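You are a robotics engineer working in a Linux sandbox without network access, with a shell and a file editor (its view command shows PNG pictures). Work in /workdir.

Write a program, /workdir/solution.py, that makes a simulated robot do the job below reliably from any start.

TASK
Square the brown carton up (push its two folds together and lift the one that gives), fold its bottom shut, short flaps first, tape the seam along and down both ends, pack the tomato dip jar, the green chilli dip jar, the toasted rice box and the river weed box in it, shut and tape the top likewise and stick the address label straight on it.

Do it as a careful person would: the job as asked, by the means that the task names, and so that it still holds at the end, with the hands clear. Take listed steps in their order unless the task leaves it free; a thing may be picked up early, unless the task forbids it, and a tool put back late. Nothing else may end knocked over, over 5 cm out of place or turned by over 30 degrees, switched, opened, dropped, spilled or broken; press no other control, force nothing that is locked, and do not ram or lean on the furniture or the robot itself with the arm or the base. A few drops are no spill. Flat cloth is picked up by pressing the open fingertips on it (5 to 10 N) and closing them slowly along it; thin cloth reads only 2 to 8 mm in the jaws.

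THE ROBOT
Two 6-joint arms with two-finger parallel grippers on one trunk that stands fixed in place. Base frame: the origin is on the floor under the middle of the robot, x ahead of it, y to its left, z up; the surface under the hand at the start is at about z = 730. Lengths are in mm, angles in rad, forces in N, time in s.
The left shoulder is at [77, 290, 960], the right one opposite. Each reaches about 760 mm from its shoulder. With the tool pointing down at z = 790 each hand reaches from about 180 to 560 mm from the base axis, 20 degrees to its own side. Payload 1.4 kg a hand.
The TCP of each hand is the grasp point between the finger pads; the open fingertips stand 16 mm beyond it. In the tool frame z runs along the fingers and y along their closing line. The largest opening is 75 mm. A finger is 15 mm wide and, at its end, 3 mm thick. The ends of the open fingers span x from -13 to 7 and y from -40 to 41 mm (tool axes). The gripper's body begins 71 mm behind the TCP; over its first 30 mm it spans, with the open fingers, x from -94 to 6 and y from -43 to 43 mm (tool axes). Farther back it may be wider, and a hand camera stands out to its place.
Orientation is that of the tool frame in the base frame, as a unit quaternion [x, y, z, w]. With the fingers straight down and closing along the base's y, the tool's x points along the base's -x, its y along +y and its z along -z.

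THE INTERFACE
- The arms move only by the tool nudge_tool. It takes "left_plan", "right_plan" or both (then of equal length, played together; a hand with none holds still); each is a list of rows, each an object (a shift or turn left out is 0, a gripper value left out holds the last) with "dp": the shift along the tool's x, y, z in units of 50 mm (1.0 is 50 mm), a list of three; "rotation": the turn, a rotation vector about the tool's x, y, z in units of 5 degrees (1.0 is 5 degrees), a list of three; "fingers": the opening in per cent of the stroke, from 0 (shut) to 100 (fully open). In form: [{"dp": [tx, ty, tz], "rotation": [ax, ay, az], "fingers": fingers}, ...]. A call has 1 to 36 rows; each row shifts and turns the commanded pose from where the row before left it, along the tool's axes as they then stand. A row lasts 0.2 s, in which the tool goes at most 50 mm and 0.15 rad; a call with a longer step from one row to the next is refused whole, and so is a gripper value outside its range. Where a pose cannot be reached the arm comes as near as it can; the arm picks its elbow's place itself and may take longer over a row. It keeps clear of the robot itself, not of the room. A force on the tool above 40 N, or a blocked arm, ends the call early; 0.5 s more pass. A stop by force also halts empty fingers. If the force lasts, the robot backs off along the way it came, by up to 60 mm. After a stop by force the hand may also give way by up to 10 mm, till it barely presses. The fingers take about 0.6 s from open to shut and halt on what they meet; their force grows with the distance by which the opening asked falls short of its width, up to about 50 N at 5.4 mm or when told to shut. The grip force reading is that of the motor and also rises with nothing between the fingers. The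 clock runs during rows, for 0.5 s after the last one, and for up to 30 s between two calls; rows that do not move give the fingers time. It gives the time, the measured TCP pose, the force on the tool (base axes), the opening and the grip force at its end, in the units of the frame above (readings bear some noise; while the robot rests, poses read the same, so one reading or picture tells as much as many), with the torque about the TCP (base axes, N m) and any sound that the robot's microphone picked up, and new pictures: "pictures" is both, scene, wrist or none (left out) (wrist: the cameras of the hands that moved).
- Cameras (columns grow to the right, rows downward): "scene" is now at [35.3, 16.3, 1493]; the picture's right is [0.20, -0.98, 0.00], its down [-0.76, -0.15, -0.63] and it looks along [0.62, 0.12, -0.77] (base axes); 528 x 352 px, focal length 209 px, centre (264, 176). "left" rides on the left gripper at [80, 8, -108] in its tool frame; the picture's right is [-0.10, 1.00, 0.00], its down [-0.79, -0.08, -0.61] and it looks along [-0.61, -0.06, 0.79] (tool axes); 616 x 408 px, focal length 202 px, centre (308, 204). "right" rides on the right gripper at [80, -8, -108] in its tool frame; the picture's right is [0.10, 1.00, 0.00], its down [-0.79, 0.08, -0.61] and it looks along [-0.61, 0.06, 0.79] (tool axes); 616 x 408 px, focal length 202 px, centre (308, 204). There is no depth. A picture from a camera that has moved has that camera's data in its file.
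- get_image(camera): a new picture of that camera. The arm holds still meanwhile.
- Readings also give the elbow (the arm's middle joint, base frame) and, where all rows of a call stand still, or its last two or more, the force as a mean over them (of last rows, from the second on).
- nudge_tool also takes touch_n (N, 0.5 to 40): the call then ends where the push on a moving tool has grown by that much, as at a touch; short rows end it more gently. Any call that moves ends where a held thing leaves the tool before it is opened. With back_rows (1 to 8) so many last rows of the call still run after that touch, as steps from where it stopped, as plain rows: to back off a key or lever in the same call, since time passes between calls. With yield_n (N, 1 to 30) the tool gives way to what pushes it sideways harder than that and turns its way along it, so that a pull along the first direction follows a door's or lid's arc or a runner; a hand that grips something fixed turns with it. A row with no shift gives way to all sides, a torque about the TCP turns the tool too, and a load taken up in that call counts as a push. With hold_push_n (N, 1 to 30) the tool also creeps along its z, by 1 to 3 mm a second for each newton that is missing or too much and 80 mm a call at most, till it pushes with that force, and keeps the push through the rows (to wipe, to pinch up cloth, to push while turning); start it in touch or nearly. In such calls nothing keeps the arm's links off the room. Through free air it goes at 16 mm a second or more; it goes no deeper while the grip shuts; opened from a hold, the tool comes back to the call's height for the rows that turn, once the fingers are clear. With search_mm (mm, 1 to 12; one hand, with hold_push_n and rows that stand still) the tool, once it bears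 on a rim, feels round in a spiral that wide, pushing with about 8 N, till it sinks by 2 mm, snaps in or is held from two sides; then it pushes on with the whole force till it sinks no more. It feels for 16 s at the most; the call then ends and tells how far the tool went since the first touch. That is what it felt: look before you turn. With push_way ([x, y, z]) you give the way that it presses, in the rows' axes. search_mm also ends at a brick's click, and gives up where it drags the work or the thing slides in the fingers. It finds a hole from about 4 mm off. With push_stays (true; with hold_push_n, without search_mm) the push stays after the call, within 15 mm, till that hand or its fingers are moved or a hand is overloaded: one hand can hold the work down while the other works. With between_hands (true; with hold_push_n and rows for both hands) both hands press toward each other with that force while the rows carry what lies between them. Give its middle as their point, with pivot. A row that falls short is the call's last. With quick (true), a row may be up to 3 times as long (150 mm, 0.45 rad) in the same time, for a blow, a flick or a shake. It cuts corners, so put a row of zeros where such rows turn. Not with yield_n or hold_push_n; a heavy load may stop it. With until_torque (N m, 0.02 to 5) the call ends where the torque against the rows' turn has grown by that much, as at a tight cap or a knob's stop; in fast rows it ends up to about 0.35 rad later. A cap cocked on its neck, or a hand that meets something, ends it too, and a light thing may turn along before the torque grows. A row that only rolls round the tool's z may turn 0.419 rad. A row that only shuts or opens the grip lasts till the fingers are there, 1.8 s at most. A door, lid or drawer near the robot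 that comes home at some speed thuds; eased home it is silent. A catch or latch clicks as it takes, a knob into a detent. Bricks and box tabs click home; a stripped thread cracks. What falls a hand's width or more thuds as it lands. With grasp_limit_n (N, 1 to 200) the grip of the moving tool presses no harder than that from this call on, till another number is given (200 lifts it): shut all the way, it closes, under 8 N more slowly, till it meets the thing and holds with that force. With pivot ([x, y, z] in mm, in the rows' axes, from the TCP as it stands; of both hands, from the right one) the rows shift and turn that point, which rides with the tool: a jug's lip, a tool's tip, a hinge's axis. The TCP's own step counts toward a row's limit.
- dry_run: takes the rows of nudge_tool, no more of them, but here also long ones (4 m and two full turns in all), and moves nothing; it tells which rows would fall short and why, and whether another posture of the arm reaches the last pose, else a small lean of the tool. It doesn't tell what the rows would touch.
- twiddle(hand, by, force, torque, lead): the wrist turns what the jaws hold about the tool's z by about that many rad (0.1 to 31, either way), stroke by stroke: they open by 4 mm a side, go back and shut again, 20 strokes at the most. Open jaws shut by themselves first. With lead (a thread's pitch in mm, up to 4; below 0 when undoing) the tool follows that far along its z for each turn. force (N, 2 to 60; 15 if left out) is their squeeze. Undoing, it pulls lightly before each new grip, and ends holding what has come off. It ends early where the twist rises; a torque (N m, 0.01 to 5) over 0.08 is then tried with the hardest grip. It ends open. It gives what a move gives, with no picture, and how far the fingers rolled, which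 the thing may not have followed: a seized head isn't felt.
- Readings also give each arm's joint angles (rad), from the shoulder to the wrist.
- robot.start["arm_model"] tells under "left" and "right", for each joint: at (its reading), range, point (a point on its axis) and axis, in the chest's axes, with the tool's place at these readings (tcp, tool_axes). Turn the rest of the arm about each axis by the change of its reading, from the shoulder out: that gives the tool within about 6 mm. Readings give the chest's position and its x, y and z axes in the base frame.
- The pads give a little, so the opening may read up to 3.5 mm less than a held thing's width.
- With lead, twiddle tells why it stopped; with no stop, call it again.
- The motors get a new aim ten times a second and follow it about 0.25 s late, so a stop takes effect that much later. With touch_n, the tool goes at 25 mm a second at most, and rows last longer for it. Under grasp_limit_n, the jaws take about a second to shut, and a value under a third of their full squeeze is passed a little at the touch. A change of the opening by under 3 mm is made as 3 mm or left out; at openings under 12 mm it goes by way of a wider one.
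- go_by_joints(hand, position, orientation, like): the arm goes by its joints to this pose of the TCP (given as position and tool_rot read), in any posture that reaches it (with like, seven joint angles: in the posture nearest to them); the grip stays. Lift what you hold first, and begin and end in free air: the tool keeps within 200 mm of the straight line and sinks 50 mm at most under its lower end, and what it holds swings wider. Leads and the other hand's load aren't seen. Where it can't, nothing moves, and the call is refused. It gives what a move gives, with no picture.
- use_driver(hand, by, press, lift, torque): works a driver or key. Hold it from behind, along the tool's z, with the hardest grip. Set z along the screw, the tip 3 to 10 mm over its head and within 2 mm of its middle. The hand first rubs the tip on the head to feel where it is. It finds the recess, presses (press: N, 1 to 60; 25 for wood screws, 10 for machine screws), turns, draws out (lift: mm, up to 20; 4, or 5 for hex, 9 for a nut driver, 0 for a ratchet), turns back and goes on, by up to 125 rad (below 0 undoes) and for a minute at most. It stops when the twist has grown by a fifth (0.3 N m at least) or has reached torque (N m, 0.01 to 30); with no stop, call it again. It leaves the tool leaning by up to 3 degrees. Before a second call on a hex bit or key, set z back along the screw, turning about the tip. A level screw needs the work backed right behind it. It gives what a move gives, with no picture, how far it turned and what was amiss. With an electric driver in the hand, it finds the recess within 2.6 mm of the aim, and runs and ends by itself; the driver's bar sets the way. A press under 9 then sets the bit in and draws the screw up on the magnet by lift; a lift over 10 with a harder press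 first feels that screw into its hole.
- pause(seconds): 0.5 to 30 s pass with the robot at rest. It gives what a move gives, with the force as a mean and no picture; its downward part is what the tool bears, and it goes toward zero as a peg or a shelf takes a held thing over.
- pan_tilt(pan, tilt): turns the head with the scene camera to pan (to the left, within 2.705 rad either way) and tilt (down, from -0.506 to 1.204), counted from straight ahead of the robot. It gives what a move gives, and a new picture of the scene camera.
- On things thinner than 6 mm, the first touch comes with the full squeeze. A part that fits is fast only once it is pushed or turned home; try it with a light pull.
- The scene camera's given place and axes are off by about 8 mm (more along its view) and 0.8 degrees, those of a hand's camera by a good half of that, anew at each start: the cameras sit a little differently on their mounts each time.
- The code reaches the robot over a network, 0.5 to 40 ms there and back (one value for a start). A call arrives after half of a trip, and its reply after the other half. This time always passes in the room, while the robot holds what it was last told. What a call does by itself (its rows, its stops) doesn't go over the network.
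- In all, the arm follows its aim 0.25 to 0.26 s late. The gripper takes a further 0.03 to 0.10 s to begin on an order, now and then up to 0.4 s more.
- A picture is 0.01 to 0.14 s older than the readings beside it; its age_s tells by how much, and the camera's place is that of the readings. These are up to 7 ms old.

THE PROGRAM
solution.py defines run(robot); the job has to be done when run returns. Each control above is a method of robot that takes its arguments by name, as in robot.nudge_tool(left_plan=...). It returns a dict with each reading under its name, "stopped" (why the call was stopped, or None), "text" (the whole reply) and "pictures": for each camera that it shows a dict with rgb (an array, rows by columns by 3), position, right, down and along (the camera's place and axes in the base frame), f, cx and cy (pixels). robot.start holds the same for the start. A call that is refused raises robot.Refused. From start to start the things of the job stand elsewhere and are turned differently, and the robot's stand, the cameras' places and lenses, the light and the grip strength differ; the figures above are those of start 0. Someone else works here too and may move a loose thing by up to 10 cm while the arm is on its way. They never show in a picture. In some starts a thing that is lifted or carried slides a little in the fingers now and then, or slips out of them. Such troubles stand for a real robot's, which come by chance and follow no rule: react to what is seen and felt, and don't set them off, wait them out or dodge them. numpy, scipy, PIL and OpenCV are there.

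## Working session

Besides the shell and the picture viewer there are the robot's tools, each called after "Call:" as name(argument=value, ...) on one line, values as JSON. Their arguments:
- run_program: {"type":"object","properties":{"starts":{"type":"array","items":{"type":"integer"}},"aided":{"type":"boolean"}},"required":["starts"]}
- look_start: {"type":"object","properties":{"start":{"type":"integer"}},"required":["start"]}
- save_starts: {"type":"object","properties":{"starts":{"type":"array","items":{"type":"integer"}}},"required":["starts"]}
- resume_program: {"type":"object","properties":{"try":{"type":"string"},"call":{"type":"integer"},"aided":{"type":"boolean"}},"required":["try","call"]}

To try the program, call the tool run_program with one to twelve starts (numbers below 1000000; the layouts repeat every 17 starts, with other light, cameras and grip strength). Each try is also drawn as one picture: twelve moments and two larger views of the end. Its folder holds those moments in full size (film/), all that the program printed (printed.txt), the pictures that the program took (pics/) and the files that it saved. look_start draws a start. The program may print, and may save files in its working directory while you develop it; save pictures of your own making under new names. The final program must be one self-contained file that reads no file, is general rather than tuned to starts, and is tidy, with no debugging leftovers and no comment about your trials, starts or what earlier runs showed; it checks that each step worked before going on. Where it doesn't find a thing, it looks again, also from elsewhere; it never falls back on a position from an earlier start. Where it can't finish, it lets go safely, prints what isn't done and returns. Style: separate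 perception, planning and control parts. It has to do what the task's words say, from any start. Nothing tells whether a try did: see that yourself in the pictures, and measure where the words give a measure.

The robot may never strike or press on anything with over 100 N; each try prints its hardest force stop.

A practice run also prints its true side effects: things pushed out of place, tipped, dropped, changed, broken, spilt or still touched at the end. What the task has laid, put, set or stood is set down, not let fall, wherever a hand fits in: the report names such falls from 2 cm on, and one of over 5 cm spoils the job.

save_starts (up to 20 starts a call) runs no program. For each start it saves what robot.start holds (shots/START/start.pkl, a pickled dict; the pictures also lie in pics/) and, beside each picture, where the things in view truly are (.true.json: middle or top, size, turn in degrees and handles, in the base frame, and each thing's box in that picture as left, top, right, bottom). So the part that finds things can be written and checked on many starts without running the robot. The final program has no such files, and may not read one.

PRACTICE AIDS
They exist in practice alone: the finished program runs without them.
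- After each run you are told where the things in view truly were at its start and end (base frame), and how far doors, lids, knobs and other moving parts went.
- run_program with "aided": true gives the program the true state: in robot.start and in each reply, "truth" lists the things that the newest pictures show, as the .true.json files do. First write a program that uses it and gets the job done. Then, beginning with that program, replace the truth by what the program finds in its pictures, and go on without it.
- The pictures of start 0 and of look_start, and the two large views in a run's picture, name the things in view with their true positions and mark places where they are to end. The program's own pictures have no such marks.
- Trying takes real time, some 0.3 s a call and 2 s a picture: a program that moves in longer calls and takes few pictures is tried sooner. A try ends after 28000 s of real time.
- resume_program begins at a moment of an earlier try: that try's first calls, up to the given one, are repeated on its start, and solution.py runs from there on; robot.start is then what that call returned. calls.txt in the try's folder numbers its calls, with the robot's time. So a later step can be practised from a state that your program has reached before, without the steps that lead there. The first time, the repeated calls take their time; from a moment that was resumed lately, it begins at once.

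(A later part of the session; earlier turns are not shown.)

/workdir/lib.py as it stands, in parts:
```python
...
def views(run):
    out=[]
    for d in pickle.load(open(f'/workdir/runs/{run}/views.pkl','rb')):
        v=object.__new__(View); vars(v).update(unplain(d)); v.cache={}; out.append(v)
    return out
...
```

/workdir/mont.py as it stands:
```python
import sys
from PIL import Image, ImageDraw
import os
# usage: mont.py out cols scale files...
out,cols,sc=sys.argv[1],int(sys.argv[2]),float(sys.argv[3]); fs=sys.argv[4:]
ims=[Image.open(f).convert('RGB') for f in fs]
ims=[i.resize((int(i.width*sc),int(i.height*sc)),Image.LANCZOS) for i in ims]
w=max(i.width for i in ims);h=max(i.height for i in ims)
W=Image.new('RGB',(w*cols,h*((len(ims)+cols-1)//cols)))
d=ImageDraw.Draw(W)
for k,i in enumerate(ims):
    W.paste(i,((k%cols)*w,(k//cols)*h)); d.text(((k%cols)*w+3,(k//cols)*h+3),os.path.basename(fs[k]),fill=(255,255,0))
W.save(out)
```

Call:
run_program(starts=[0,1,2,3,4,5,6,7,8], aided=true)

```text
start 0: the program ran to its end; ended at 82 s after 57 calls; force stops 0; side effects: none; picture: runs/070_start0/film.png
truly, at the start (base frame, mm): tomato dip jar middle [304.0, 63.0, 763.0], turned -94.0 degrees; brown carton inside top [417.0, -109.0, 808.0], turned -115.0 degrees; green chilli dip jar middle [357.0, 173.0, 763.0], turned 62.0 degrees; toasted rice box middle [507.0, 48.0, 750.0], turned -45.0 degrees; river weed box middle [459.0, 160.0, 747.0], turned -69.0 degrees; address label middle [656.0, 137.0, 805.0], turned -94.0 degrees; brown carton back bottom flap middle [313.0, -225.0, 741.0], turned to 0.0 degrees (shut 90.0, open 0.0); brown carton back wall middle [391.0, -262.0, 741.0], turned to 178.0 degrees (shut 90.0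, open 0.0); brown carton front bottom flap middle [377.0, -90.0, 732.0], turned to 0.0 degrees (shut 90.0, open 0.0); brown carton left bottom flap middle [393.0, -64.0, 738.0], turned to 0.0 degrees (shut 90.0, open 0.0); brown carton left wall middle [468.0, -100.0, 738.0], turned to 2.0 degrees (shut 90.0, open 0.0); brown carton back top flap middle [468.0, -299.0, 741.0], turned to 0.0 degrees (shut 90.0, open 0.0); copper die middle [416.0, 280.0, 742.0], turned -90.0 degrees; brown carton front top flap middle [533.0, -164.0, 732.0], turned to 0.0 degrees (shut 90.0, open 0.0); brown carton left top flap middle [542.0, -135.0, 738.0], turned to 0.0 degrees (shut 90.0, open 0.0); brass die middle [416.0, 360.0, 742.0], turned -90.0 degrees
truly, at the end (base frame, mm): tomato dip jar middle [304.0, 63.0, 763.0], turned -94.0 degrees; brown carton inside top [417.0, -109.0, 808.0], turned -115.0 degrees; green chilli dip jar middle [357.0, 173.0, 763.0], turned 62.0 degrees; toasted rice box middle [507.0, 48.0, 750.0], turned -45.0 degrees; river weed box middle [459.0, 160.0, 747.0], turned -69.0 degrees; address label middle [656.0, 137.0, 805.0], turned -94.0 degrees; black die middle [416.0, 440.0, 742.0], turned -90.0 degrees; brass die middle [416.0, 360.0, 742.0], turned -90.0 degrees; copper die middle [416.0, 280.0, 742.0], turned -90.0 degrees; wing nut middle [511.0, 440.0, 740.0], turned -90.0 degrees; wing nut middle [511.0, 365.0, 740.0], turned -90.0 degrees; noodle press base middle [468.0, 630.0, 818.0], turned -90.0 degrees; hand wheel middle [511.0, 280.0, 737.0], turned -90.0 degrees; brown carton back bottom flap middle [313.0, -225.0, 741.0], turned to 0.0 degrees (shut 90.0, open 0.0)
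truly, parts that move: brown carton back bottom flap turns from 90 (shut) to 0 (open) degrees: 0 at the start, 0 to 0 on the way, 0 at the end; brown carton back wall turns from 90 (shut) to 0 (open) degrees: 178 at the start, 178 to 178 on the way, 178 at the end; brown carton front bottom flap turns from 90 (shut) to 0 (open) degrees: 0 at the start, 0 to 0 on the way, 0 at the end; brown carton left bottom flap turns from 90 (shut) to 0 (open) degrees: 0 at the start, 0 to 0 on the way, 0 at the end; brown carton left wall turns from 90 (shut) to 0 (open) degrees: 2 at the start, 2 to 2 on the way, 2 at the end; brown carton back top flap turns from 90 (shut) to 0 (open) degrees: 0 at the start, 0 to 0 on the way, 0 at the end; brown carton front top flap turns from 90 (shut) to 0 (open) degrees: 0 at the start, 0 to 0 on the way, 0 at the end; brown carton left top flap turns from 90 (shut) to 0 (open) degrees: 0 at the start, 0 to 0 on the way, 0 at the end
solution.py:1148: UserWarning: Optimal rotation is not uniquely or poorly defined for the given sets of vectors.
  R = Rotation.align_vectors(B - B.mean(0), A - A.mean(0))[0].as_matrix()
   >> right hand out of reach, approached as far as the arm can: row 10 (row 10: the arm would meet the robot's body; short by 4.0 mm and 0.07 rad)
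!! stopped: out of reach
calls 57

start 1: the program ran to its end; ended at 9 s after 8 calls; force stops 0; side effects: none; picture: runs/070_start1/film.png
truly, at the start (base frame, mm): brown carton middle [456.0, -158.0, 732.0], turned -71.0 degrees; tomato dip jar middle [393.0, 34.0, 763.0], turned -55.0 degrees; brown carton inside top [416.0, -172.0, 808.0], turned -71.0 degrees; green chilli dip jar middle [379.0, 140.0, 763.0], turned -137.0 degrees; toasted rice box middle [542.0, 31.0, 750.0], turned -97.0 degrees; river weed box middle [504.0, 117.0, 747.0], turned -79.0 degrees; address label middle [646.0, 74.0, 805.0], turned -97.0 degrees; brown carton left bottom flap middle [368.0, -156.0, 738.0], turned to 0.0 degrees (shut 90.0, open 0.0); brown carton front bottom flap middle [375.0, -186.0, 732.0], turned to 0.0 degrees (shut 90.0, open 0.0); brown carton left wall middle [446.0, -129.0, 738.0], turned to 2.0 degrees (shut 90.0, open 0.0); black die middle [466.0, 390.0, 742.0], turned -90.0 degrees; brown carton back bottom flap middle [424.0, -328.0, 741.0], turned to 0.0 degrees (shut 90.0, open 0.0); brown carton left top flap middle [524.0, -102.0, 738.0], turned to 0.0 degrees (shut 90.0, open 0.0); brass die middle [466.0, 310.0, 742.0], turned -90.0 degrees; brown carton front top flap middle [538.0, -129.0, 732.0], turned to 0.0 degrees (shut 90.0, open 0.0); brown carton back wall middle [505.0, -299.0, 741.0], turned to 178.0 degrees (shut 90.0, open 0.0)
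truly, at the end (base frame, mm): brown carton middle [456.0, -158.0, 732.0], turned -71.0 degrees; tomato dip jar middle [393.0, 34.0, 763.0], turned -55.0 degrees; brown carton inside top [416.0, -172.0, 808.0], turned -71.0 degrees; green chilli dip jar middle [379.0, 140.0, 763.0], turned -137.0 degrees; toasted rice box middle [542.0, 31.0, 750.0], turned -97.0 degrees; river weed box middle [504.0, 117.0, 747.0], turned -79.0 degrees; address label middle [646.0, 74.0, 805.0], turned -97.0 degrees; black die middle [466.0, 390.0, 742.0], turned -90.0 degrees; brass die middle [466.0, 310.0, 742.0], turned -90.0 degrees; copper die middle [466.0, 230.0, 742.0], turned -90.0 degrees; noodle press base middle [518.0, 580.0, 818.0], turned -90.0 degrees; wing nut middle [561.0, 390.0, 740.0], turned -90.0 degrees; wing nut middle [561.0, 315.0, 740.0], turned -90.0 degrees
truly, parts that move: brown carton left bottom flap turns from 90 (shut) to 0 (open) degrees: 0 at the start, 0 to 0 on the way, 0 at the end; brown carton front bottom flap turns from 90 (shut) to 0 (open) degrees: 0 at the start, 0 to 0 on the way, 0 at the end; brown carton left wall turns from 90 (shut) to 0 (open) degrees: 2 at the start, 2 to 2 on the way, 2 at the end; brown carton back bottom flap turns from 90 (shut) to 0 (open) degrees: 0 at the start, 0 to 0 on the way, 0 at the end; brown carton left top flap turns from 90 (shut) to 0 (open) degrees: 0 at the start, 0 to 0 on the way, 0 at the end; brown carton front top flap turns from 90 (shut) to 0 (open) degrees: 0 at the start, 0 to 0 on the way, 0 at the end; brown carton back wall turns from 90 (shut) to 0 (open) degrees: 178 at the start, 178 to 178 on the way, 178 at the end
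Traceback (most recent call last):
  File "solution.py", line 1195, in run
    try: main(b)
         ~~~~^^^
  File "solution.py", line 1447, in main
    c=b.true_carton(); centre=c.pose((75,0,0))
  File "solution.py", line 1148, in true_carton
    R = Rotation.align_vectors(B - B.mean(0), A - A.mean(0))[0].as_matrix()
        ~~~~~~~~~~~~~~~~~~~~~~^^^^^^^^^^^^^^^^^^^^^^^^^^^^^^
  File "scipy/spatial/transform/_rotation.pyx", line 3560, in scipy.spatial.transform._rotation.Rotation.align_vectors
ValueError: Cannot align zero length primary vectors
calls 8

start 2: the program ran to its end; ended at 10 s after 8 calls; force stops 0; side effects: none; picture: runs/070_start2/film.png
truly, at the start (base frame, mm): tomato dip jar middle [557.0, 136.0, 763.0], turned 172.0 degrees; brown carton inside top [375.0, -54.0, 808.0], turned -134.0 degrees; green chilli dip jar middle [502.0, 207.0, 763.0], turned -170.0 degrees; toasted rice box middle [480.0, 70.0, 750.0], turned 54.0 degrees; river weed box middle [588.0, 36.0, 747.0], turned -48.0 degrees; address label middle [672.0, -19.0, 805.0], turned -135.0 degrees; brown carton back bottom flap middle [239.0, -130.0, 741.0], turned to 0.0 degrees (shut 90.0, open 0.0); brown carton back wall middle [300.0, -191.0, 741.0], turned to 178.0 degrees (shut 90.0, open 0.0); brown carton front bottom flap middle [344.0, -23.0, 732.0], turned to 0.0 degrees (shut 90.0, open 0.0); brown carton left bottom flap middle [368.0, -4.0, 738.0], turned to 0.0 degrees (shut 90.0, open 0.0); brown carton left wall middle [427.0, -62.0, 738.0], turned to 2.0 degrees (shut 90.0, open 0.0); brown carton back top flap middle [362.0, -251.0, 741.0], turned to 0.0 degrees (shut 90.0, open 0.0); brown carton front top flap middle [467.0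, -144.0, 732.0], turned to 0.0 degrees (shut 90.0, open 0.0); brown carton left top flap middle [485.0, -120.0, 738.0], turned to 0.0 degrees (shut 90.0, open 0.0); red tape gun middle [208.0, -338.0, 759.0], turned -38.0 degrees; copper die middle [669.0, 222.0, 742.0], turned -135.0 degrees
truly, at the end (base frame, mm): tomato dip jar middle [557.0, 136.0, 763.0], turned 172.0 degrees; brown carton inside top [375.0, -54.0, 808.0], turned -134.0 degrees; green chilli dip jar middle [502.0, 207.0, 763.0], turned -170.0 degrees; toasted rice box middle [480.0, 70.0, 750.0], turned 54.0 degrees; river weed box middle [588.0, 36.0, 747.0], turned -48.0 degrees; address label middle [672.0, -19.0, 805.0], turned -135.0 degrees; red tape gun middle [208.0, -338.0, 759.0], turned -38.0 degrees; light switch rocker middle [448.0, -660.0, 1193.0], turned to 7.0 degrees (shut -7.0, open 7.0)
truly, parts that move: brown carton back bottom flap turns from 90 (shut) to 0 (open) degrees: 0 at the start, 0 to 0 on the way, 0 at the end; brown carton back wall turns from 90 (shut) to 0 (open) degrees: 178 at the start, 178 to 178 on the way, 178 at the end; brown carton front bottom flap turns from 90 (shut) to 0 (open) degrees: 0 at the start, 0 to 0 on the way, 0 at the end; brown carton left bottom flap turns from 90 (shut) to 0 (open) degrees: 0 at the start, 0 to 0 on the way, 0 at the end; brown carton left wall turns from 90 (shut) to 0 (open) degrees: 2 at the start, 2 to 2 on the way, 2 at the end; brown carton back top flap turns from 90 (shut) to 0 (open) degrees: 0 at the start, 0 to 0 on the way, 0 at the end; brown carton front top flap turns from 90 (shut) to 0 (open) degrees: 0 at the start, 0 to 0 on the way, 0 at the end; brown carton left top flap turns from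 90 (shut) to 0 (open) degrees: 0 at the start, 0 to 0 on the way, 0 at the end
solution.py:1148: RuntimeWarning: Mean of empty slice.
  R = Rotation.align_vectors(B - B.mean(0), A - A.mean(0))[0].as_matrix()
  ret = ret.dtype.type(ret / rcount)
Traceback (most recent call last):
  File "solution.py", line 1195, in run
    try: main(b)
         ~~~~^^^
  File "solution.py", line 1447, in main
    c=b.true_carton(); centre=c.pose((75,0,0))
  File "solution.py", line 1148, in true_carton
    R = Rotation.align_vectors(B - B.mean(0), A - A.mean(0))[0].as_matrix()
        ~~~~~~~~~~~~~~~~~~~~~~^^^^^^^^^^^^^^^^^^^^^^^^^^^^^^
  File "scipy/spatial/transform/_rotation.pyx", line 3510, in scipy.spatial.transform._rotation.Rotation.align_vectors
ValueError: Expected input `a` to have shape (3,) or (N, 3), got (0,)
calls 8

start 3: the program ran to its end; ended at 10 s after 8 calls; force stops 0; side effects: none; picture: runs/070_start3/film.png
truly, at the start (base frame, mm): tomato dip jar middle [425.0, 74.0, 763.0], turned -155.0 degrees; brown carton inside top [481.0, -142.0, 808.0], turned -83.0 degrees; green chilli dip jar middle [373.0, 153.0, 763.0], turned 174.0 degrees; toasted rice box middle [674.0, -26.0, 750.0], turned 97.0 degrees; river weed box middle [474.0, 148.0, 747.0], turned -88.0 degrees; address label middle [617.0, 96.0, 805.0], turned -82.0 degrees; brown carton left bottom flap middle [438.0, -117.0, 738.0], turned to 0.0 degrees (shut 90.0, open 0.0); brown carton front bottom flap middle [437.0, -147.0, 732.0], turned to 0.0 degrees (shut 90.0, open 0.0); copper die middle [466.0, 280.0, 742.0], turned -90.0 degrees; brown carton back bottom flap middle [455.0, -296.0, 741.0], turned to 0.0 degrees (shut 90.0, open 0.0); brown carton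 left wall middle [520.0, -107.0, 738.0], turned to 2.0 degrees (shut 90.0, open 0.0); brass die middle [466.0, 360.0, 742.0], turned -90.0 degrees; brown carton back wall middle [541.0, -286.0, 741.0], turned to 178.0 degrees (shut 90.0, open 0.0); hand wheel middle [561.0, 280.0, 737.0], turned -90.0 degrees; brown carton left top flap middle [602.0, -97.0, 738.0], turned to 0.0 degrees (shut 90.0, open 0.0); label feeder middle [642.0, 100.0, 767.0], turned -82.0 degrees
truly, at the end (base frame, mm): tomato dip jar middle [425.0, 74.0, 763.0], turned -155.0 degrees; brown carton inside top [481.0, -142.0, 808.0], turned -83.0 degrees; green chilli dip jar middle [373.0, 153.0, 763.0], turned 174.0 degrees; toasted rice box middle [674.0, -26.0, 750.0], turned 97.0 degrees; river weed box middle [474.0, 148.0, 747.0], turned -88.0 degrees; address label middle [617.0, 96.0, 805.0], turned -82.0 degrees; black die middle [466.0, 440.0, 742.0], turned -90.0 degrees; brass die middle [466.0, 360.0, 742.0], turned -90.0 degrees; copper die middle [466.0, 280.0, 742.0], turned -90.0 degrees; wing nut middle [561.0, 440.0, 740.0], turned -90.0 degrees; wing nut middle [561.0, 365.0, 740.0], turned -90.0 degrees; noodle press base middle [518.0, 630.0, 818.0], turned -90.0 degrees
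truly, parts that move: brown carton left bottom flap turns from 90 (shut) to 0 (open) degrees: 0 at the start, 0 to 0 on the way, 0 at the end; brown carton front bottom flap turns from 90 (shut) to 0 (open) degrees: 0 at the start, 0 to 0 on the way, 0 at the end; brown carton back bottom flap turns from 90 (shut) to 0 (open) degrees: 0 at the start, 0 to 0 on the way, 0 at the end; brown carton left wall turns from 90 (shut) to 0 (open) degrees: 2 at the start, 2 to 2 on the way, 2 at the end; brown carton back wall turns from 90 (shut) to 0 (open) degrees: 178 at the start, 178 to 178 on the way, 178 at the end; brown carton left top flap turns from 90 (shut) to 0 (open) degrees: 0 at the start, 0 to 0 on the way, 0 at the end
solution.py:1148: RuntimeWarning: Mean of empty slice.
  R = Rotation.align_vectors(B - B.mean(0), A - A.mean(0))[0].as_matrix()
  ret = ret.dtype.type(ret / rcount)
Traceback (most recent call last):
  File "solution.py", line 1195, in run
    try: main(b)
         ~~~~^^^
  File "solution.py", line 1447, in main
    c=b.true_carton(); centre=c.pose((75,0,0))
  File "solution.py", line 1148, in true_carton
    R = Rotation.align_vectors(B - B.mean(0), A - A.mean(0))[0].as_matrix()
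        ~~~~~~~~~~~~~~~~~~~~~~^^^^^^^^^^^^^^^^^^^^^^^^^^^^^^
  File "scipy/spatial/transform/_rotation.pyx", line 3510, in scipy.spatial.transform._rotation.Rotation.align_vectors
ValueError: Expected input `a` to have shape (3,) or (N, 3), got (0,)
calls 8

start 4: the program ran to its end; ended at 8 s after 8 calls; force stops 0; side effects: none; picture: runs/070_start4/film.png
truly, at the start (base frame, mm): brown carton middle [504.0, -125.0, 732.0], turned -82.0 degrees; tomato dip jar middle [374.0, 17.0, 763.0], turned -14.0 degrees; brown carton inside top [462.0, -131.0, 808.0], turned -82.0 degrees; green chilli dip jar middle [457.0, 36.0, 763.0], turned -118.0 degrees; toasted rice box middle [697.0, -185.0, 750.0], turned 14.0 degrees; river weed box middle [583.0, 68.0, 747.0], turned -80.0 degrees; address label middle [690.0, 48.0, 805.0], turned -82.0 degrees; brown carton left bottom flap middle [418.0, -107.0, 738.0], turned to 0.0 degrees (shut 90.0, open 0.0); brown carton front bottom flap middle [418.0, -138.0, 732.0], turned to 0.0 degrees (shut 90.0, open 0.0); brown carton back bottom flap middle [440.0, -286.0, 741.0], turned to 0.0 degrees (shut 90.0, open 0.0); black die middle [516.0, 390.0, 742.0], turned -90.0 degrees; brown carton left wall middle [499.0, -95.0, 738.0], turned to 2.0 degrees (shut 90.0, open 0.0); brass die middle [516.0, 310.0, 742.0], turned -90.0 degrees; brown carton back wall middle [525.0, -273.0, 741.0], turned to 178.0 degrees (shut 90.0, open 0.0); copper die middle [516.0, 230.0, 742.0], turned -90.0 degrees; brown carton left top flap middle [581.0, -83.0, 738.0], turned to 0.0 degrees (shut 90.0, open 0.0)
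truly, at the end (base frame, mm): brown carton middle [504.0, -125.0, 732.0], turned -82.0 degrees; tomato dip jar middle [374.0, 17.0, 763.0], turned -14.0 degrees; brown carton inside top [462.0, -131.0, 808.0], turned -82.0 degrees; green chilli dip jar middle [457.0, 36.0, 763.0], turned -118.0 degrees; toasted rice box middle [697.0, -185.0, 750.0], turned 14.0 degrees; river weed box middle [583.0, 68.0, 747.0], turned -80.0 degrees; address label middle [690.0, 48.0, 805.0], turned -82.0 degrees; black die middle [516.0, 390.0, 742.0], turned -90.0 degrees; brass die middle [516.0, 310.0, 742.0], turned -90.0 degrees; copper die middle [516.0, 230.0, 742.0], turned -90.0 degrees
truly, parts that move: brown carton left bottom flap turns from 90 (shut) to 0 (open) degrees: 0 at the start, 0 to 0 on the way, 0 at the end; brown carton front bottom flap turns from 90 (shut) to 0 (open) degrees: 0 at the start, 0 to 0 on the way, 0 at the end; brown carton back bottom flap turns from 90 (shut) to 0 (open) degrees: 0 at the start, 0 to 0 on the way, 0 at the end; brown carton left wall turns from 90 (shut) to 0 (open) degrees: 2 at the start, 2 to 2 on the way, 2 at the end; brown carton back wall turns from 90 (shut) to 0 (open) degrees: 178 at the start, 178 to 178 on the way, 178 at the end; brown carton left top flap turns from 90 (shut) to 0 (open) degrees: 0 at the start, 0 to 0 on the way, 0 at the end; brown carton front top flap turns from 90 (shut) to 0 (open) degrees: 0 at the start, 0 to 0 on the way, 0 at the end
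Traceback (most recent call last):
  File "solution.py", line 1195, in run
    try: main(b)
         ~~~~^^^
  File "solution.py", line 1447, in main
    c=b.true_carton(); centre=c.pose((75,0,0))
  File "solution.py", line 1148, in true_carton
    R = Rotation.align_vectors(B - B.mean(0), A - A.mean(0))[0].as_matrix()
        ~~~~~~~~~~~~~~~~~~~~~~^^^^^^^^^^^^^^^^^^^^^^^^^^^^^^
  File "scipy/spatial/transform/_rotation.pyx", line 3560, in scipy.spatial.transform._rotation.Rotation.align_vectors
ValueError: Cannot align zero length primary vectors
calls 8

start 5: the program ran to its end; ended at 90 s after 60 calls; force stops 0; side effects: none; picture: runs/070_start5/film.png
truly, at the start (base frame, mm): brown carton middle [442.0, -131.0, 732.0], turned -83.0 degrees; tomato dip jar middle [474.0, 133.0, 763.0], turned -75.0 degrees; brown carton inside top [400.0, -136.0, 808.0], turned -83.0 degrees; green chilli dip jar middle [381.0, 132.0, 763.0], turned -157.0 degrees; toasted rice box middle [627.0, 25.0, 750.0], turned 73.0 degrees; river weed box middle [582.0, 121.0, 747.0], turned -123.0 degrees; address label middle [736.0, 132.0, 805.0], turned -97.0 degrees; brown carton left bottom flap middle [356.0, -112.0, 738.0], turned to 0.0 degrees (shut 90.0, open 0.0); brown carton front bottom flap middle [356.0, -142.0, 732.0], turned to 0.0 degrees (shut 90.0, open 0.0); brown carton left wall middle [438.0, -101.0, 738.0], turned to 2.0 degrees (shut 90.0, open 0.0); brown carton back bottom flap middle [376.0, -291.0, 741.0], turned to 0.0 degrees (shut 90.0, open 0.0); black die middle [516.0, 440.0, 742.0], turned -90.0 degrees; brass die middle [516.0, 360.0, 742.0], turned -90.0 degrees; brown carton back wall middle [461.0, -280.0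, 741.0], turned to 178.0 degrees (shut 90.0, open 0.0); brown carton left top flap middle [520.0, -91.0, 738.0], turned to 0.0 degrees (shut 90.0, open 0.0); brown carton front top flap middle [528.0, -120.0, 732.0], turned to 0.0 degrees (shut 90.0, open 0.0)
truly, at the end (base frame, mm): brown carton middle [442.0, -131.0, 732.0], turned -83.0 degrees; tomato dip jar middle [474.0, 133.0, 763.0], turned -75.0 degrees; brown carton inside top [400.0, -136.0, 808.0], turned -83.0 degrees; green chilli dip jar middle [381.0, 132.0, 763.0], turned -157.0 degrees; toasted rice box middle [627.0, 25.0, 750.0], turned 73.0 degrees; river weed box middle [582.0, 121.0, 747.0], turned -123.0 degrees; address label middle [736.0, 132.0, 805.0], turned -97.0 degrees; black die middle [516.0, 440.0, 742.0], turned -90.0 degrees; brass die middle [516.0, 360.0, 742.0], turned -90.0 degrees; copper die middle [516.0, 280.0, 742.0], turned -90.0 degrees; brown carton back bottom flap middle [376.0, -291.0, 741.0], turned to 0.0 degrees (shut 90.0, open 0.0)
truly, parts that move: brown carton left bottom flap turns from 90 (shut) to 0 (open) degrees: 0 at the start, 0 to 0 on the way, 0 at the end; brown carton front bottom flap turns from 90 (shut) to 0 (open) degrees: 0 at the start, 0 to 0 on the way, 0 at the end; brown carton left wall turns from 90 (shut) to 0 (open) degrees: 2 at the start, 2 to 2 on the way, 2 at the end; brown carton back bottom flap turns from 90 (shut) to 0 (open) degrees: 0 at the start, 0 to 0 on the way, 0 at the end; brown carton back wall turns from 90 (shut) to 0 (open) degrees: 178 at the start, 178 to 178 on the way, 178 at the end; brown carton left top flap turns from 90 (shut) to 0 (open) degrees: 0 at the start, 0 to 0 on the way, 0 at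 the end; brown carton front top flap turns from 90 (shut) to 0 (open) degrees: 0 at the start, 0 to 0 on the way, 0 at the end; brown carton back top flap turns from 90 (shut) to 0 (open) degrees: 0 at the start, 0 to 0 on the way, 0 at the end
calls 60

start 6: the program ran to its end; ended at 10 s after 8 calls; force stops 0; side effects: none; picture: runs/070_start6/film.png
truly, at the start (base frame, mm): tomato dip jar middle [419.0, 20.0, 763.0], turned 50.0 degrees; brown carton inside top [466.0, -164.0, 808.0], turned -94.0 degrees; green chilli dip jar middle [428.0, 117.0, 763.0], turned -171.0 degrees; toasted rice box middle [609.0, 23.0, 750.0], turned -126.0 degrees; river weed box middle [553.0, 143.0, 747.0], turned -113.0 degrees; address label middle [710.0, 74.0, 805.0], turned -90.0 degrees; brown carton left bottom flap middle [427.0, -131.0, 738.0], turned to 0.0 degrees (shut 90.0, open 0.0); brown carton front bottom flap middle [421.0, -161.0, 732.0], turned to 0.0 degrees (shut 90.0, open 0.0); brown carton back bottom flap middle [412.0, -311.0, 741.0], turned to 0.0 degrees (shut 90.0, open 0.0); brown carton left wall middle [510.0, -136.0, 738.0], turned to 2.0 degrees (shut 90.0, open 0.0); brown carton back wall middle [498.0, -316.0, 741.0], turned to 178.0 degrees (shut 90.0, open 0.0); brown carton left top flap middle [592.0, -142.0, 738.0], turned to 0.0 degrees (shut 90.0, open 0.0); brown carton front top flap middle [594.0, -172.0, 732.0], turned to 0.0 degrees (shut 90.0, open 0.0); copper die middle [516.0, 230.0, 742.0], turned -90.0 degrees; brown carton back top flap middle [584.0, -322.0, 741.0], turned to 0.0 degrees (shut 90.0, open 0.0); brass die middle [516.0, 310.0, 742.0], turned -90.0 degrees
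truly, at the end (base frame, mm): tomato dip jar middle [419.0, 20.0, 763.0], turned 50.0 degrees; brown carton inside top [466.0, -164.0, 808.0], turned -94.0 degrees; green chilli dip jar middle [428.0, 117.0, 763.0], turned -171.0 degrees; toasted rice box middle [609.0, 23.0, 750.0], turned -126.0 degrees; river weed box middle [553.0, 143.0, 747.0], turned -113.0 degrees; address label middle [710.0, 74.0, 805.0], turned -90.0 degrees; black die middle [516.0, 390.0, 742.0], turned -90.0 degrees; brass die middle [516.0, 310.0, 742.0], turned -90.0 degrees; copper die middle [516.0, 230.0, 742.0], turned -90.0 degrees
truly, parts that move: brown carton left bottom flap turns from 90 (shut) to 0 (open) degrees: 0 at the start, 0 to 0 on the way, 0 at the end; brown carton front bottom flap turns from 90 (shut) to 0 (open) degrees: 0 at the start, 0 to 0 on the way, 0 at the end; brown carton back bottom flap turns from 90 (shut) to 0 (open) degrees: 0 at the start, 0 to 0 on the way, 0 at the end; brown carton left wall turns from 90 (shut) to 0 (open) degrees: 2 at the start, 2 to 2 on the way, 2 at the end; brown carton back wall turns from 90 (shut) to 0 (open) degrees: 178 at the start, 178 to 178 on the way, 178 at the end; brown carton left top flap turns from 90 (shut) to 0 (open) degrees: 0 at the start, 0 to 0 on the way, 0 at the end; brown carton front top flap turns from 90 (shut) to 0 (open) degrees: 0 at the start, 0 to 0 on the way, 0 at the end; brown carton back top flap turns from 90 (shut) to 0 (open) degrees: 0 at the start, 0 to 0 on the way, 0 at the end
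solution.py:1148: RuntimeWarning: Mean of empty slice.
  R = Rotation.align_vectors(B - B.mean(0), A - A.mean(0))[0].as_matrix()
  ret = ret.dtype.type(ret / rcount)
Traceback (most recent call last):
  File "solution.py", line 1195, in run
    try: main(b)
         ~~~~^^^
  File "solution.py", line 1447, in main
    c=b.true_carton(); centre=c.pose((75,0,0))
  File "solution.py", line 1148, in true_carton
    R = Rotation.align_vectors(B - B.mean(0), A - A.mean(0))[0].as_matrix()
        ~~~~~~~~~~~~~~~~~~~~~~^^^^^^^^^^^^^^^^^^^^^^^^^^^^^^
  File "scipy/spatial/transform/_rotation.pyx", line 3510, in scipy.spatial.transform._rotation.Rotation.align_vectors
ValueError: Expected input `a` to have shape (3,) or (N, 3), got (0,)
calls 8

start 7: the program ran to its end; ended at 90 s after 58 calls; force stops 0; side effects: none; picture: runs/070_start7/film.png
truly, at the start (base frame, mm): brown carton middle [448.0, -171.0, 732.0], turned -102.0 degrees; tomato dip jar middle [390.0, 7.0, 763.0], turned -179.0 degrees; brown carton inside top [406.0, -163.0, 808.0], turned -102.0 degrees; green chilli dip jar middle [409.0, 99.0, 763.0], turned 19.0 degrees; toasted rice box middle [584.0, -31.0, 750.0], turned -93.0 degrees; river weed box middle [537.0, 59.0, 747.0], turned 116.0 degrees; address label middle [644.0, 84.0, 805.0], turned -97.0 degrees; brown carton left bottom flap middle [373.0, -126.0, 738.0], turned to 0.0 degrees (shut 90.0, open 0.0); brown carton front bottom flap middle [363.0, -154.0, 732.0], turned to 0.0 degrees (shut 90.0, open 0.0); copper die middle [466.0, 230.0, 742.0], turned -90.0 degrees; brown carton back bottom flap middle [333.0, -301.0, 741.0], turned to 0.0 degrees (shut 90.0, open 0.0); brown carton left wall middle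 [454.0, -142.0, 738.0], turned to 2.0 degrees (shut 90.0, open 0.0); brass die middle [466.0, 310.0, 742.0], turned -90.0 degrees; brown carton back wall middle [418.0, -318.0, 741.0], turned to 178.0 degrees (shut 90.0, open 0.0); hand wheel middle [561.0, 230.0, 737.0], turned -90.0 degrees; brown carton left top flap middle [534.0, -158.0, 738.0], turned to 0.0 degrees (shut 90.0, open 0.0)
truly, at the end (base frame, mm): tomato dip jar middle [390.0, 7.0, 763.0], turned -179.0 degrees; brown carton inside top [406.0, -163.0, 808.0], turned -102.0 degrees; green chilli dip jar middle [409.0, 99.0, 763.0], turned 19.0 degrees; toasted rice box middle [584.0, -31.0, 750.0], turned -93.0 degrees; river weed box middle [537.0, 59.0, 747.0], turned 116.0 degrees; address label middle [644.0, 84.0, 805.0], turned -97.0 degrees; black die middle [466.0, 390.0, 742.0], turned -90.0 degrees; brass die middle [466.0, 310.0, 742.0], turned -90.0 degrees; copper die middle [466.0, 230.0, 742.0], turned -90.0 degrees; noodle press base middle [518.0, 580.0, 818.0], turned -90.0 degrees; wing nut middle [561.0, 390.0, 740.0], turned -90.0 degrees; wing nut middle [561.0, 315.0, 740.0], turned -90.0 degrees; brown carton back bottom flap middle [333.0, -301.0, 741.0], turned to 0.0 degrees (shut 90.0, open 0.0)
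truly, parts that move: brown carton left bottom flap turns from 90 (shut) to 0 (open) degrees: 0 at the start, 0 to 0 on the way, 0 at the end; brown carton front bottom flap turns from 90 (shut) to 0 (open) degrees: 0 at the start, 0 to 0 on the way, 0 at the end; brown carton back bottom flap turns from 90 (shut) to 0 (open) degrees: 0 at the start, 0 to 0 on the way, 0 at the end; brown carton left wall turns from 90 (shut) to 0 (open) degrees: 2 at the start, 2 to 2 on the way, 2 at the end; brown carton back wall turns from 90 (shut) to 0 (open) degrees: 178 at the start, 178 to 178 on the way, 178 at the end; brown carton left top flap turns from 90 (shut) to 0 (open) degrees: 0 at the start, 0 to 0 on the way, 0 at the end; brown carton front top flap turns from 90 (shut) to 0 (open) degrees: 0 at the start, 0 to 0 on the way, 0 at the end; brown carton back top flap turns from 90 (shut) to 0 (open) degrees: 0 at the start, 0 to 0 on the way, 0 at the end
calls 58

start 8: the program ran to its end; ended at 10 s after 8 calls; force stops 0; side effects: none; picture: runs/070_start8/film.png
truly, at the start (base frame, mm): tomato dip jar middle [387.0, 80.0, 763.0], turned -70.0 degrees; brown carton inside top [511.0, -120.0, 808.0], turned -124.0 degrees; green chilli dip jar middle [360.0, -62.0, 763.0], turned 80.0 degrees; toasted rice box middle [393.0, 167.0, 750.0], turned -78.0 degrees; river weed box middle [544.0, 153.0, 747.0], turned -171.0 degrees; address label middle [695.0, 117.0, 805.0], turned -74.0 degrees; brown carton back bottom flap middle [391.0, -220.0, 741.0], turned to 0.0 degrees (shut 90.0, open 0.0); brown carton right bottom flap middle [378.0, -248.0, 734.0], turned to -0.0 degrees (shut 90.0, open 0.0); brown carton front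 bottom flap middle [474.0, -95.0, 732.0], turned to 0.0 degrees (shut 90.0, open 0.0); brown carton left bottom flap middle [494.0, -73.0, 738.0], turned to 0.0 degrees (shut 90.0, open 0.0); brown carton back wall middle [463.0, -268.0, 741.0], turned to 178.0 degrees (shut 90.0, open 0.0); copper die middle [466.0, 280.0, 742.0], turned -90.0 degrees; brown carton left wall middle [563.0, -118.0, 738.0], turned to 2.0 degrees (shut 90.0, open 0.0); brown carton back top flap middle [535.0, -316.0, 741.0], turned to 0.0 degrees (shut 90.0, open 0.0); brass die middle [466.0, 360.0, 742.0], turned -90.0 degrees; brown carton front top flap middle [618.0, -191.0, 732.0], turned to 0.0 degrees (shut 90.0, open 0.0)
truly, at the end (base frame, mm): tomato dip jar middle [387.0, 80.0, 763.0], turned -70.0 degrees; brown carton inside top [511.0, -120.0, 808.0], turned -124.0 degrees; green chilli dip jar middle [360.0, -62.0, 763.0], turned 80.0 degrees; toasted rice box middle [393.0, 167.0, 750.0], turned -78.0 degrees; river weed box middle [544.0, 153.0, 747.0], turned -171.0 degrees; address label middle [695.0, 117.0, 805.0], turned -74.0 degrees; black die middle [466.0, 440.0, 742.0], turned -90.0 degrees; brass die middle [466.0, 360.0, 742.0], turned -90.0 degrees; copper die middle [466.0, 280.0, 742.0], turned -90.0 degrees; wing nut middle [561.0, 440.0, 740.0], turned -90.0 degrees; wing nut middle [561.0, 365.0, 740.0], turned -90.0 degrees; noodle press base middle [518.0, 630.0, 818.0], turned -90.0 degrees; hand wheel middle [561.0, 280.0, 737.0], turned -90.0 degrees
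truly, parts that move: brown carton back bottom flap turns from 90 (shut) to 0 (open) degrees: 0 at the start, 0 to 0 on the way, 0 at the end; brown carton right bottom flap turns from 90 (shut) to 0 (open) degrees: -0 at the start, -0 to -0 on the way, -0 at the end; brown carton front bottom flap turns from 90 (shut) to 0 (open) degrees: 0 at the start, 0 to 0 on the way, 0 at the end; brown carton left bottom flap turns from 90 (shut) to 0 (open) degrees: 0 at the start, 0 to 0 on the way, 0 at the end; brown carton back wall turns from 90 (shut) to 0 (open) degrees: 178 at the start, 178 to 178 on the way, 178 at the end; brown carton left wall turns from 90 (shut) to 0 (open) degrees: 2 at the start, 2 to 2 on the way, 2 at the end; brown carton back top flap turns from 90 (shut) to 0 (open) degrees: 0 at the start, 0 to 0 on the way, 0 at the end; brown carton front top flap turns from 90 (shut) to 0 (open) degrees: 0 at the start, 0 to 0 on the way, 0 at the end
solution.py:1148: RuntimeWarning: Mean of empty slice.
  R = Rotation.align_vectors(B - B.mean(0), A - A.mean(0))[0].as_matrix()
  ret = ret.dtype.type(ret / rcount)
Traceback (most recent call last):
  File "solution.py", line 1195, in run
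    try: main(b)
         ~~~~^^^
  File "solution.py", line 1447, in main
    c=b.true_carton(); centre=c.pose((75,0,0))
  File "solution.py", line 1148, in true_carton
    R = Rotation.align_vectors(B - B.mean(0), A - A.mean(0))[0].as_matrix()
        ~~~~~~~~~~~~~~~~~~~~~~^^^^^^^^^^^^^^^^^^^^^^^^^^^^^^
  File "scipy/spatial/transform/_rotation.pyx", line 3510, in scipy.spatial.transform._rotation.Rotation.align_vectors
ValueError: Expected input `a` to have shape (3,) or (N, 3), got (0,)
calls 8
```

```bash
cd /workdir && ls runs/070_start6/pics | head -30 | tr '\n' ' '; python mont.py pics/a.png 2 1 runs/070_start6/pics/00[468]_scene.png runs/070_start2/pics/008_scene.png; python -c "
from lib import *
for v in views('070_start6'): print(v.n,v.given.p,v.given.R[:,2]*100,[t['name'][:22] for t in v.truth])"
```

```text
000_left.json 000_left.png 000_right.json 000_right.png 000_scene.json 000_scene.png 004_scene.json 004_scene.png 005_scene.json 005_scene.png 006_scene.json 006_scene.png 007_scene.json 007_scene.png 008_scene.json 008_scene.png 009_scene.json 009_scene.png 4 [  35.4   25.1 1496.1] [ 63.1  19.5 -75.1] ['tomato dip jar', 'brown carton inside', 'green chilli dip jar', 'toasted rice box', 'river weed box', 'address label', 'black die', 'brass die', 'copper die']
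6 [   6.7  -54.1 1484.1] [ 37.8 -38.8 -84.1] ['tomato dip jar', 'brown carton inside', 'green chilli dip jar', 'toasted rice box', 'river weed box', 'address label', 'black die', 'brass die', 'copper die']
8 [  30.3  -19.5 1487.8] [ 56.3 -14.4 -81.4] ['tomato dip jar', 'brown carton inside', 'green chilli dip jar', 'toasted rice box', 'river weed box', 'address label', 'black die', 'brass die', 'copper die']
```

View /workdir/pics/a.png

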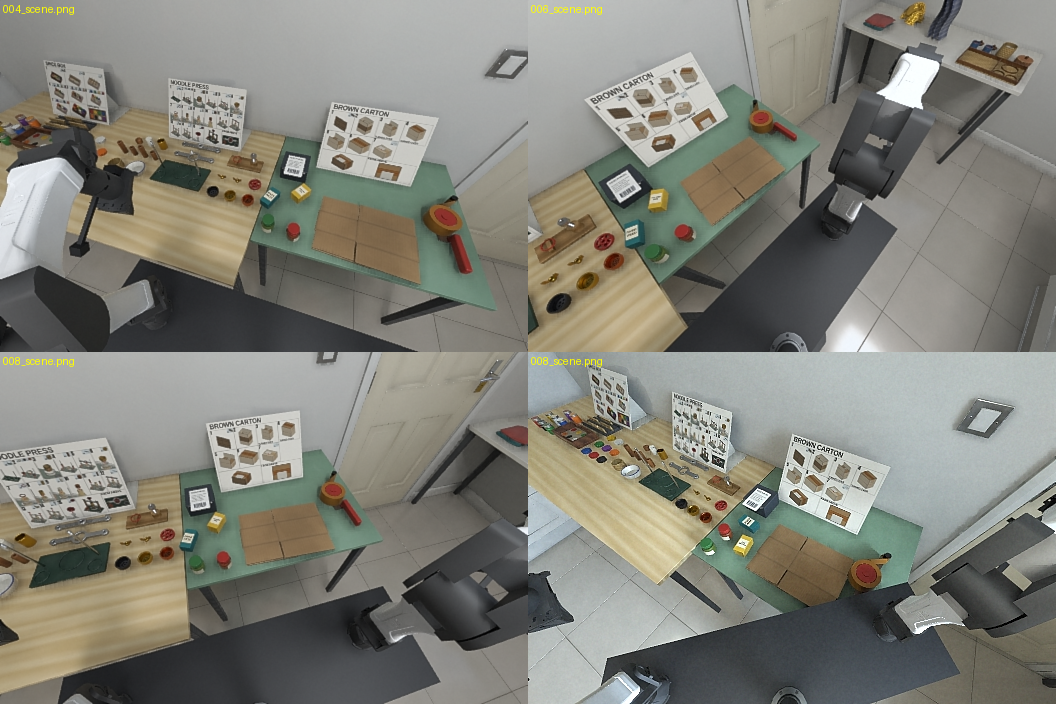

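```bash
cd /workdir
for r in 0{29,31,33,39,40,41,42,43,44,54,61,64,69}; do echo -n "$r: "; ls runs/${r}_start5/pics/*.png | sed 's/.*_//' | sort | uniq -c | tr '\n' ' '; echo; done; python mont.py pics/a.png 3 1 $(ls runs/040_start5/pics/*scene.png | tail -1) $(ls runs/031_start5/pics/*scene.png | tail -1) $(ls runs/061_start5/pics/*scene.png | tail -1) $(ls runs/061_start5/pics/*left.png | tail -1)  $(ls runs/054_start5/pics/*left.png | tail -1) $(ls runs/039_start5/pics/*right.png | tail -1)
```

```text
029:      10 scene.png 
031:       3 scene.png 
033:      14 scene.png 
039:       7 scene.png 
040:      14 scene.png 
041:      10 scene.png 
042:       8 scene.png 
043:      10 scene.png 
044:       1 right.png       6 scene.png 
054:       3 left.png       9 scene.png 
061:       3 left.png       2 right.png       9 scene.png 
064:       1 left.png       1 right.png       6 scene.png 
069:      11 scene.png ls: cannot access 'runs/039_start5/pics/*right.png': No such file or directory
```

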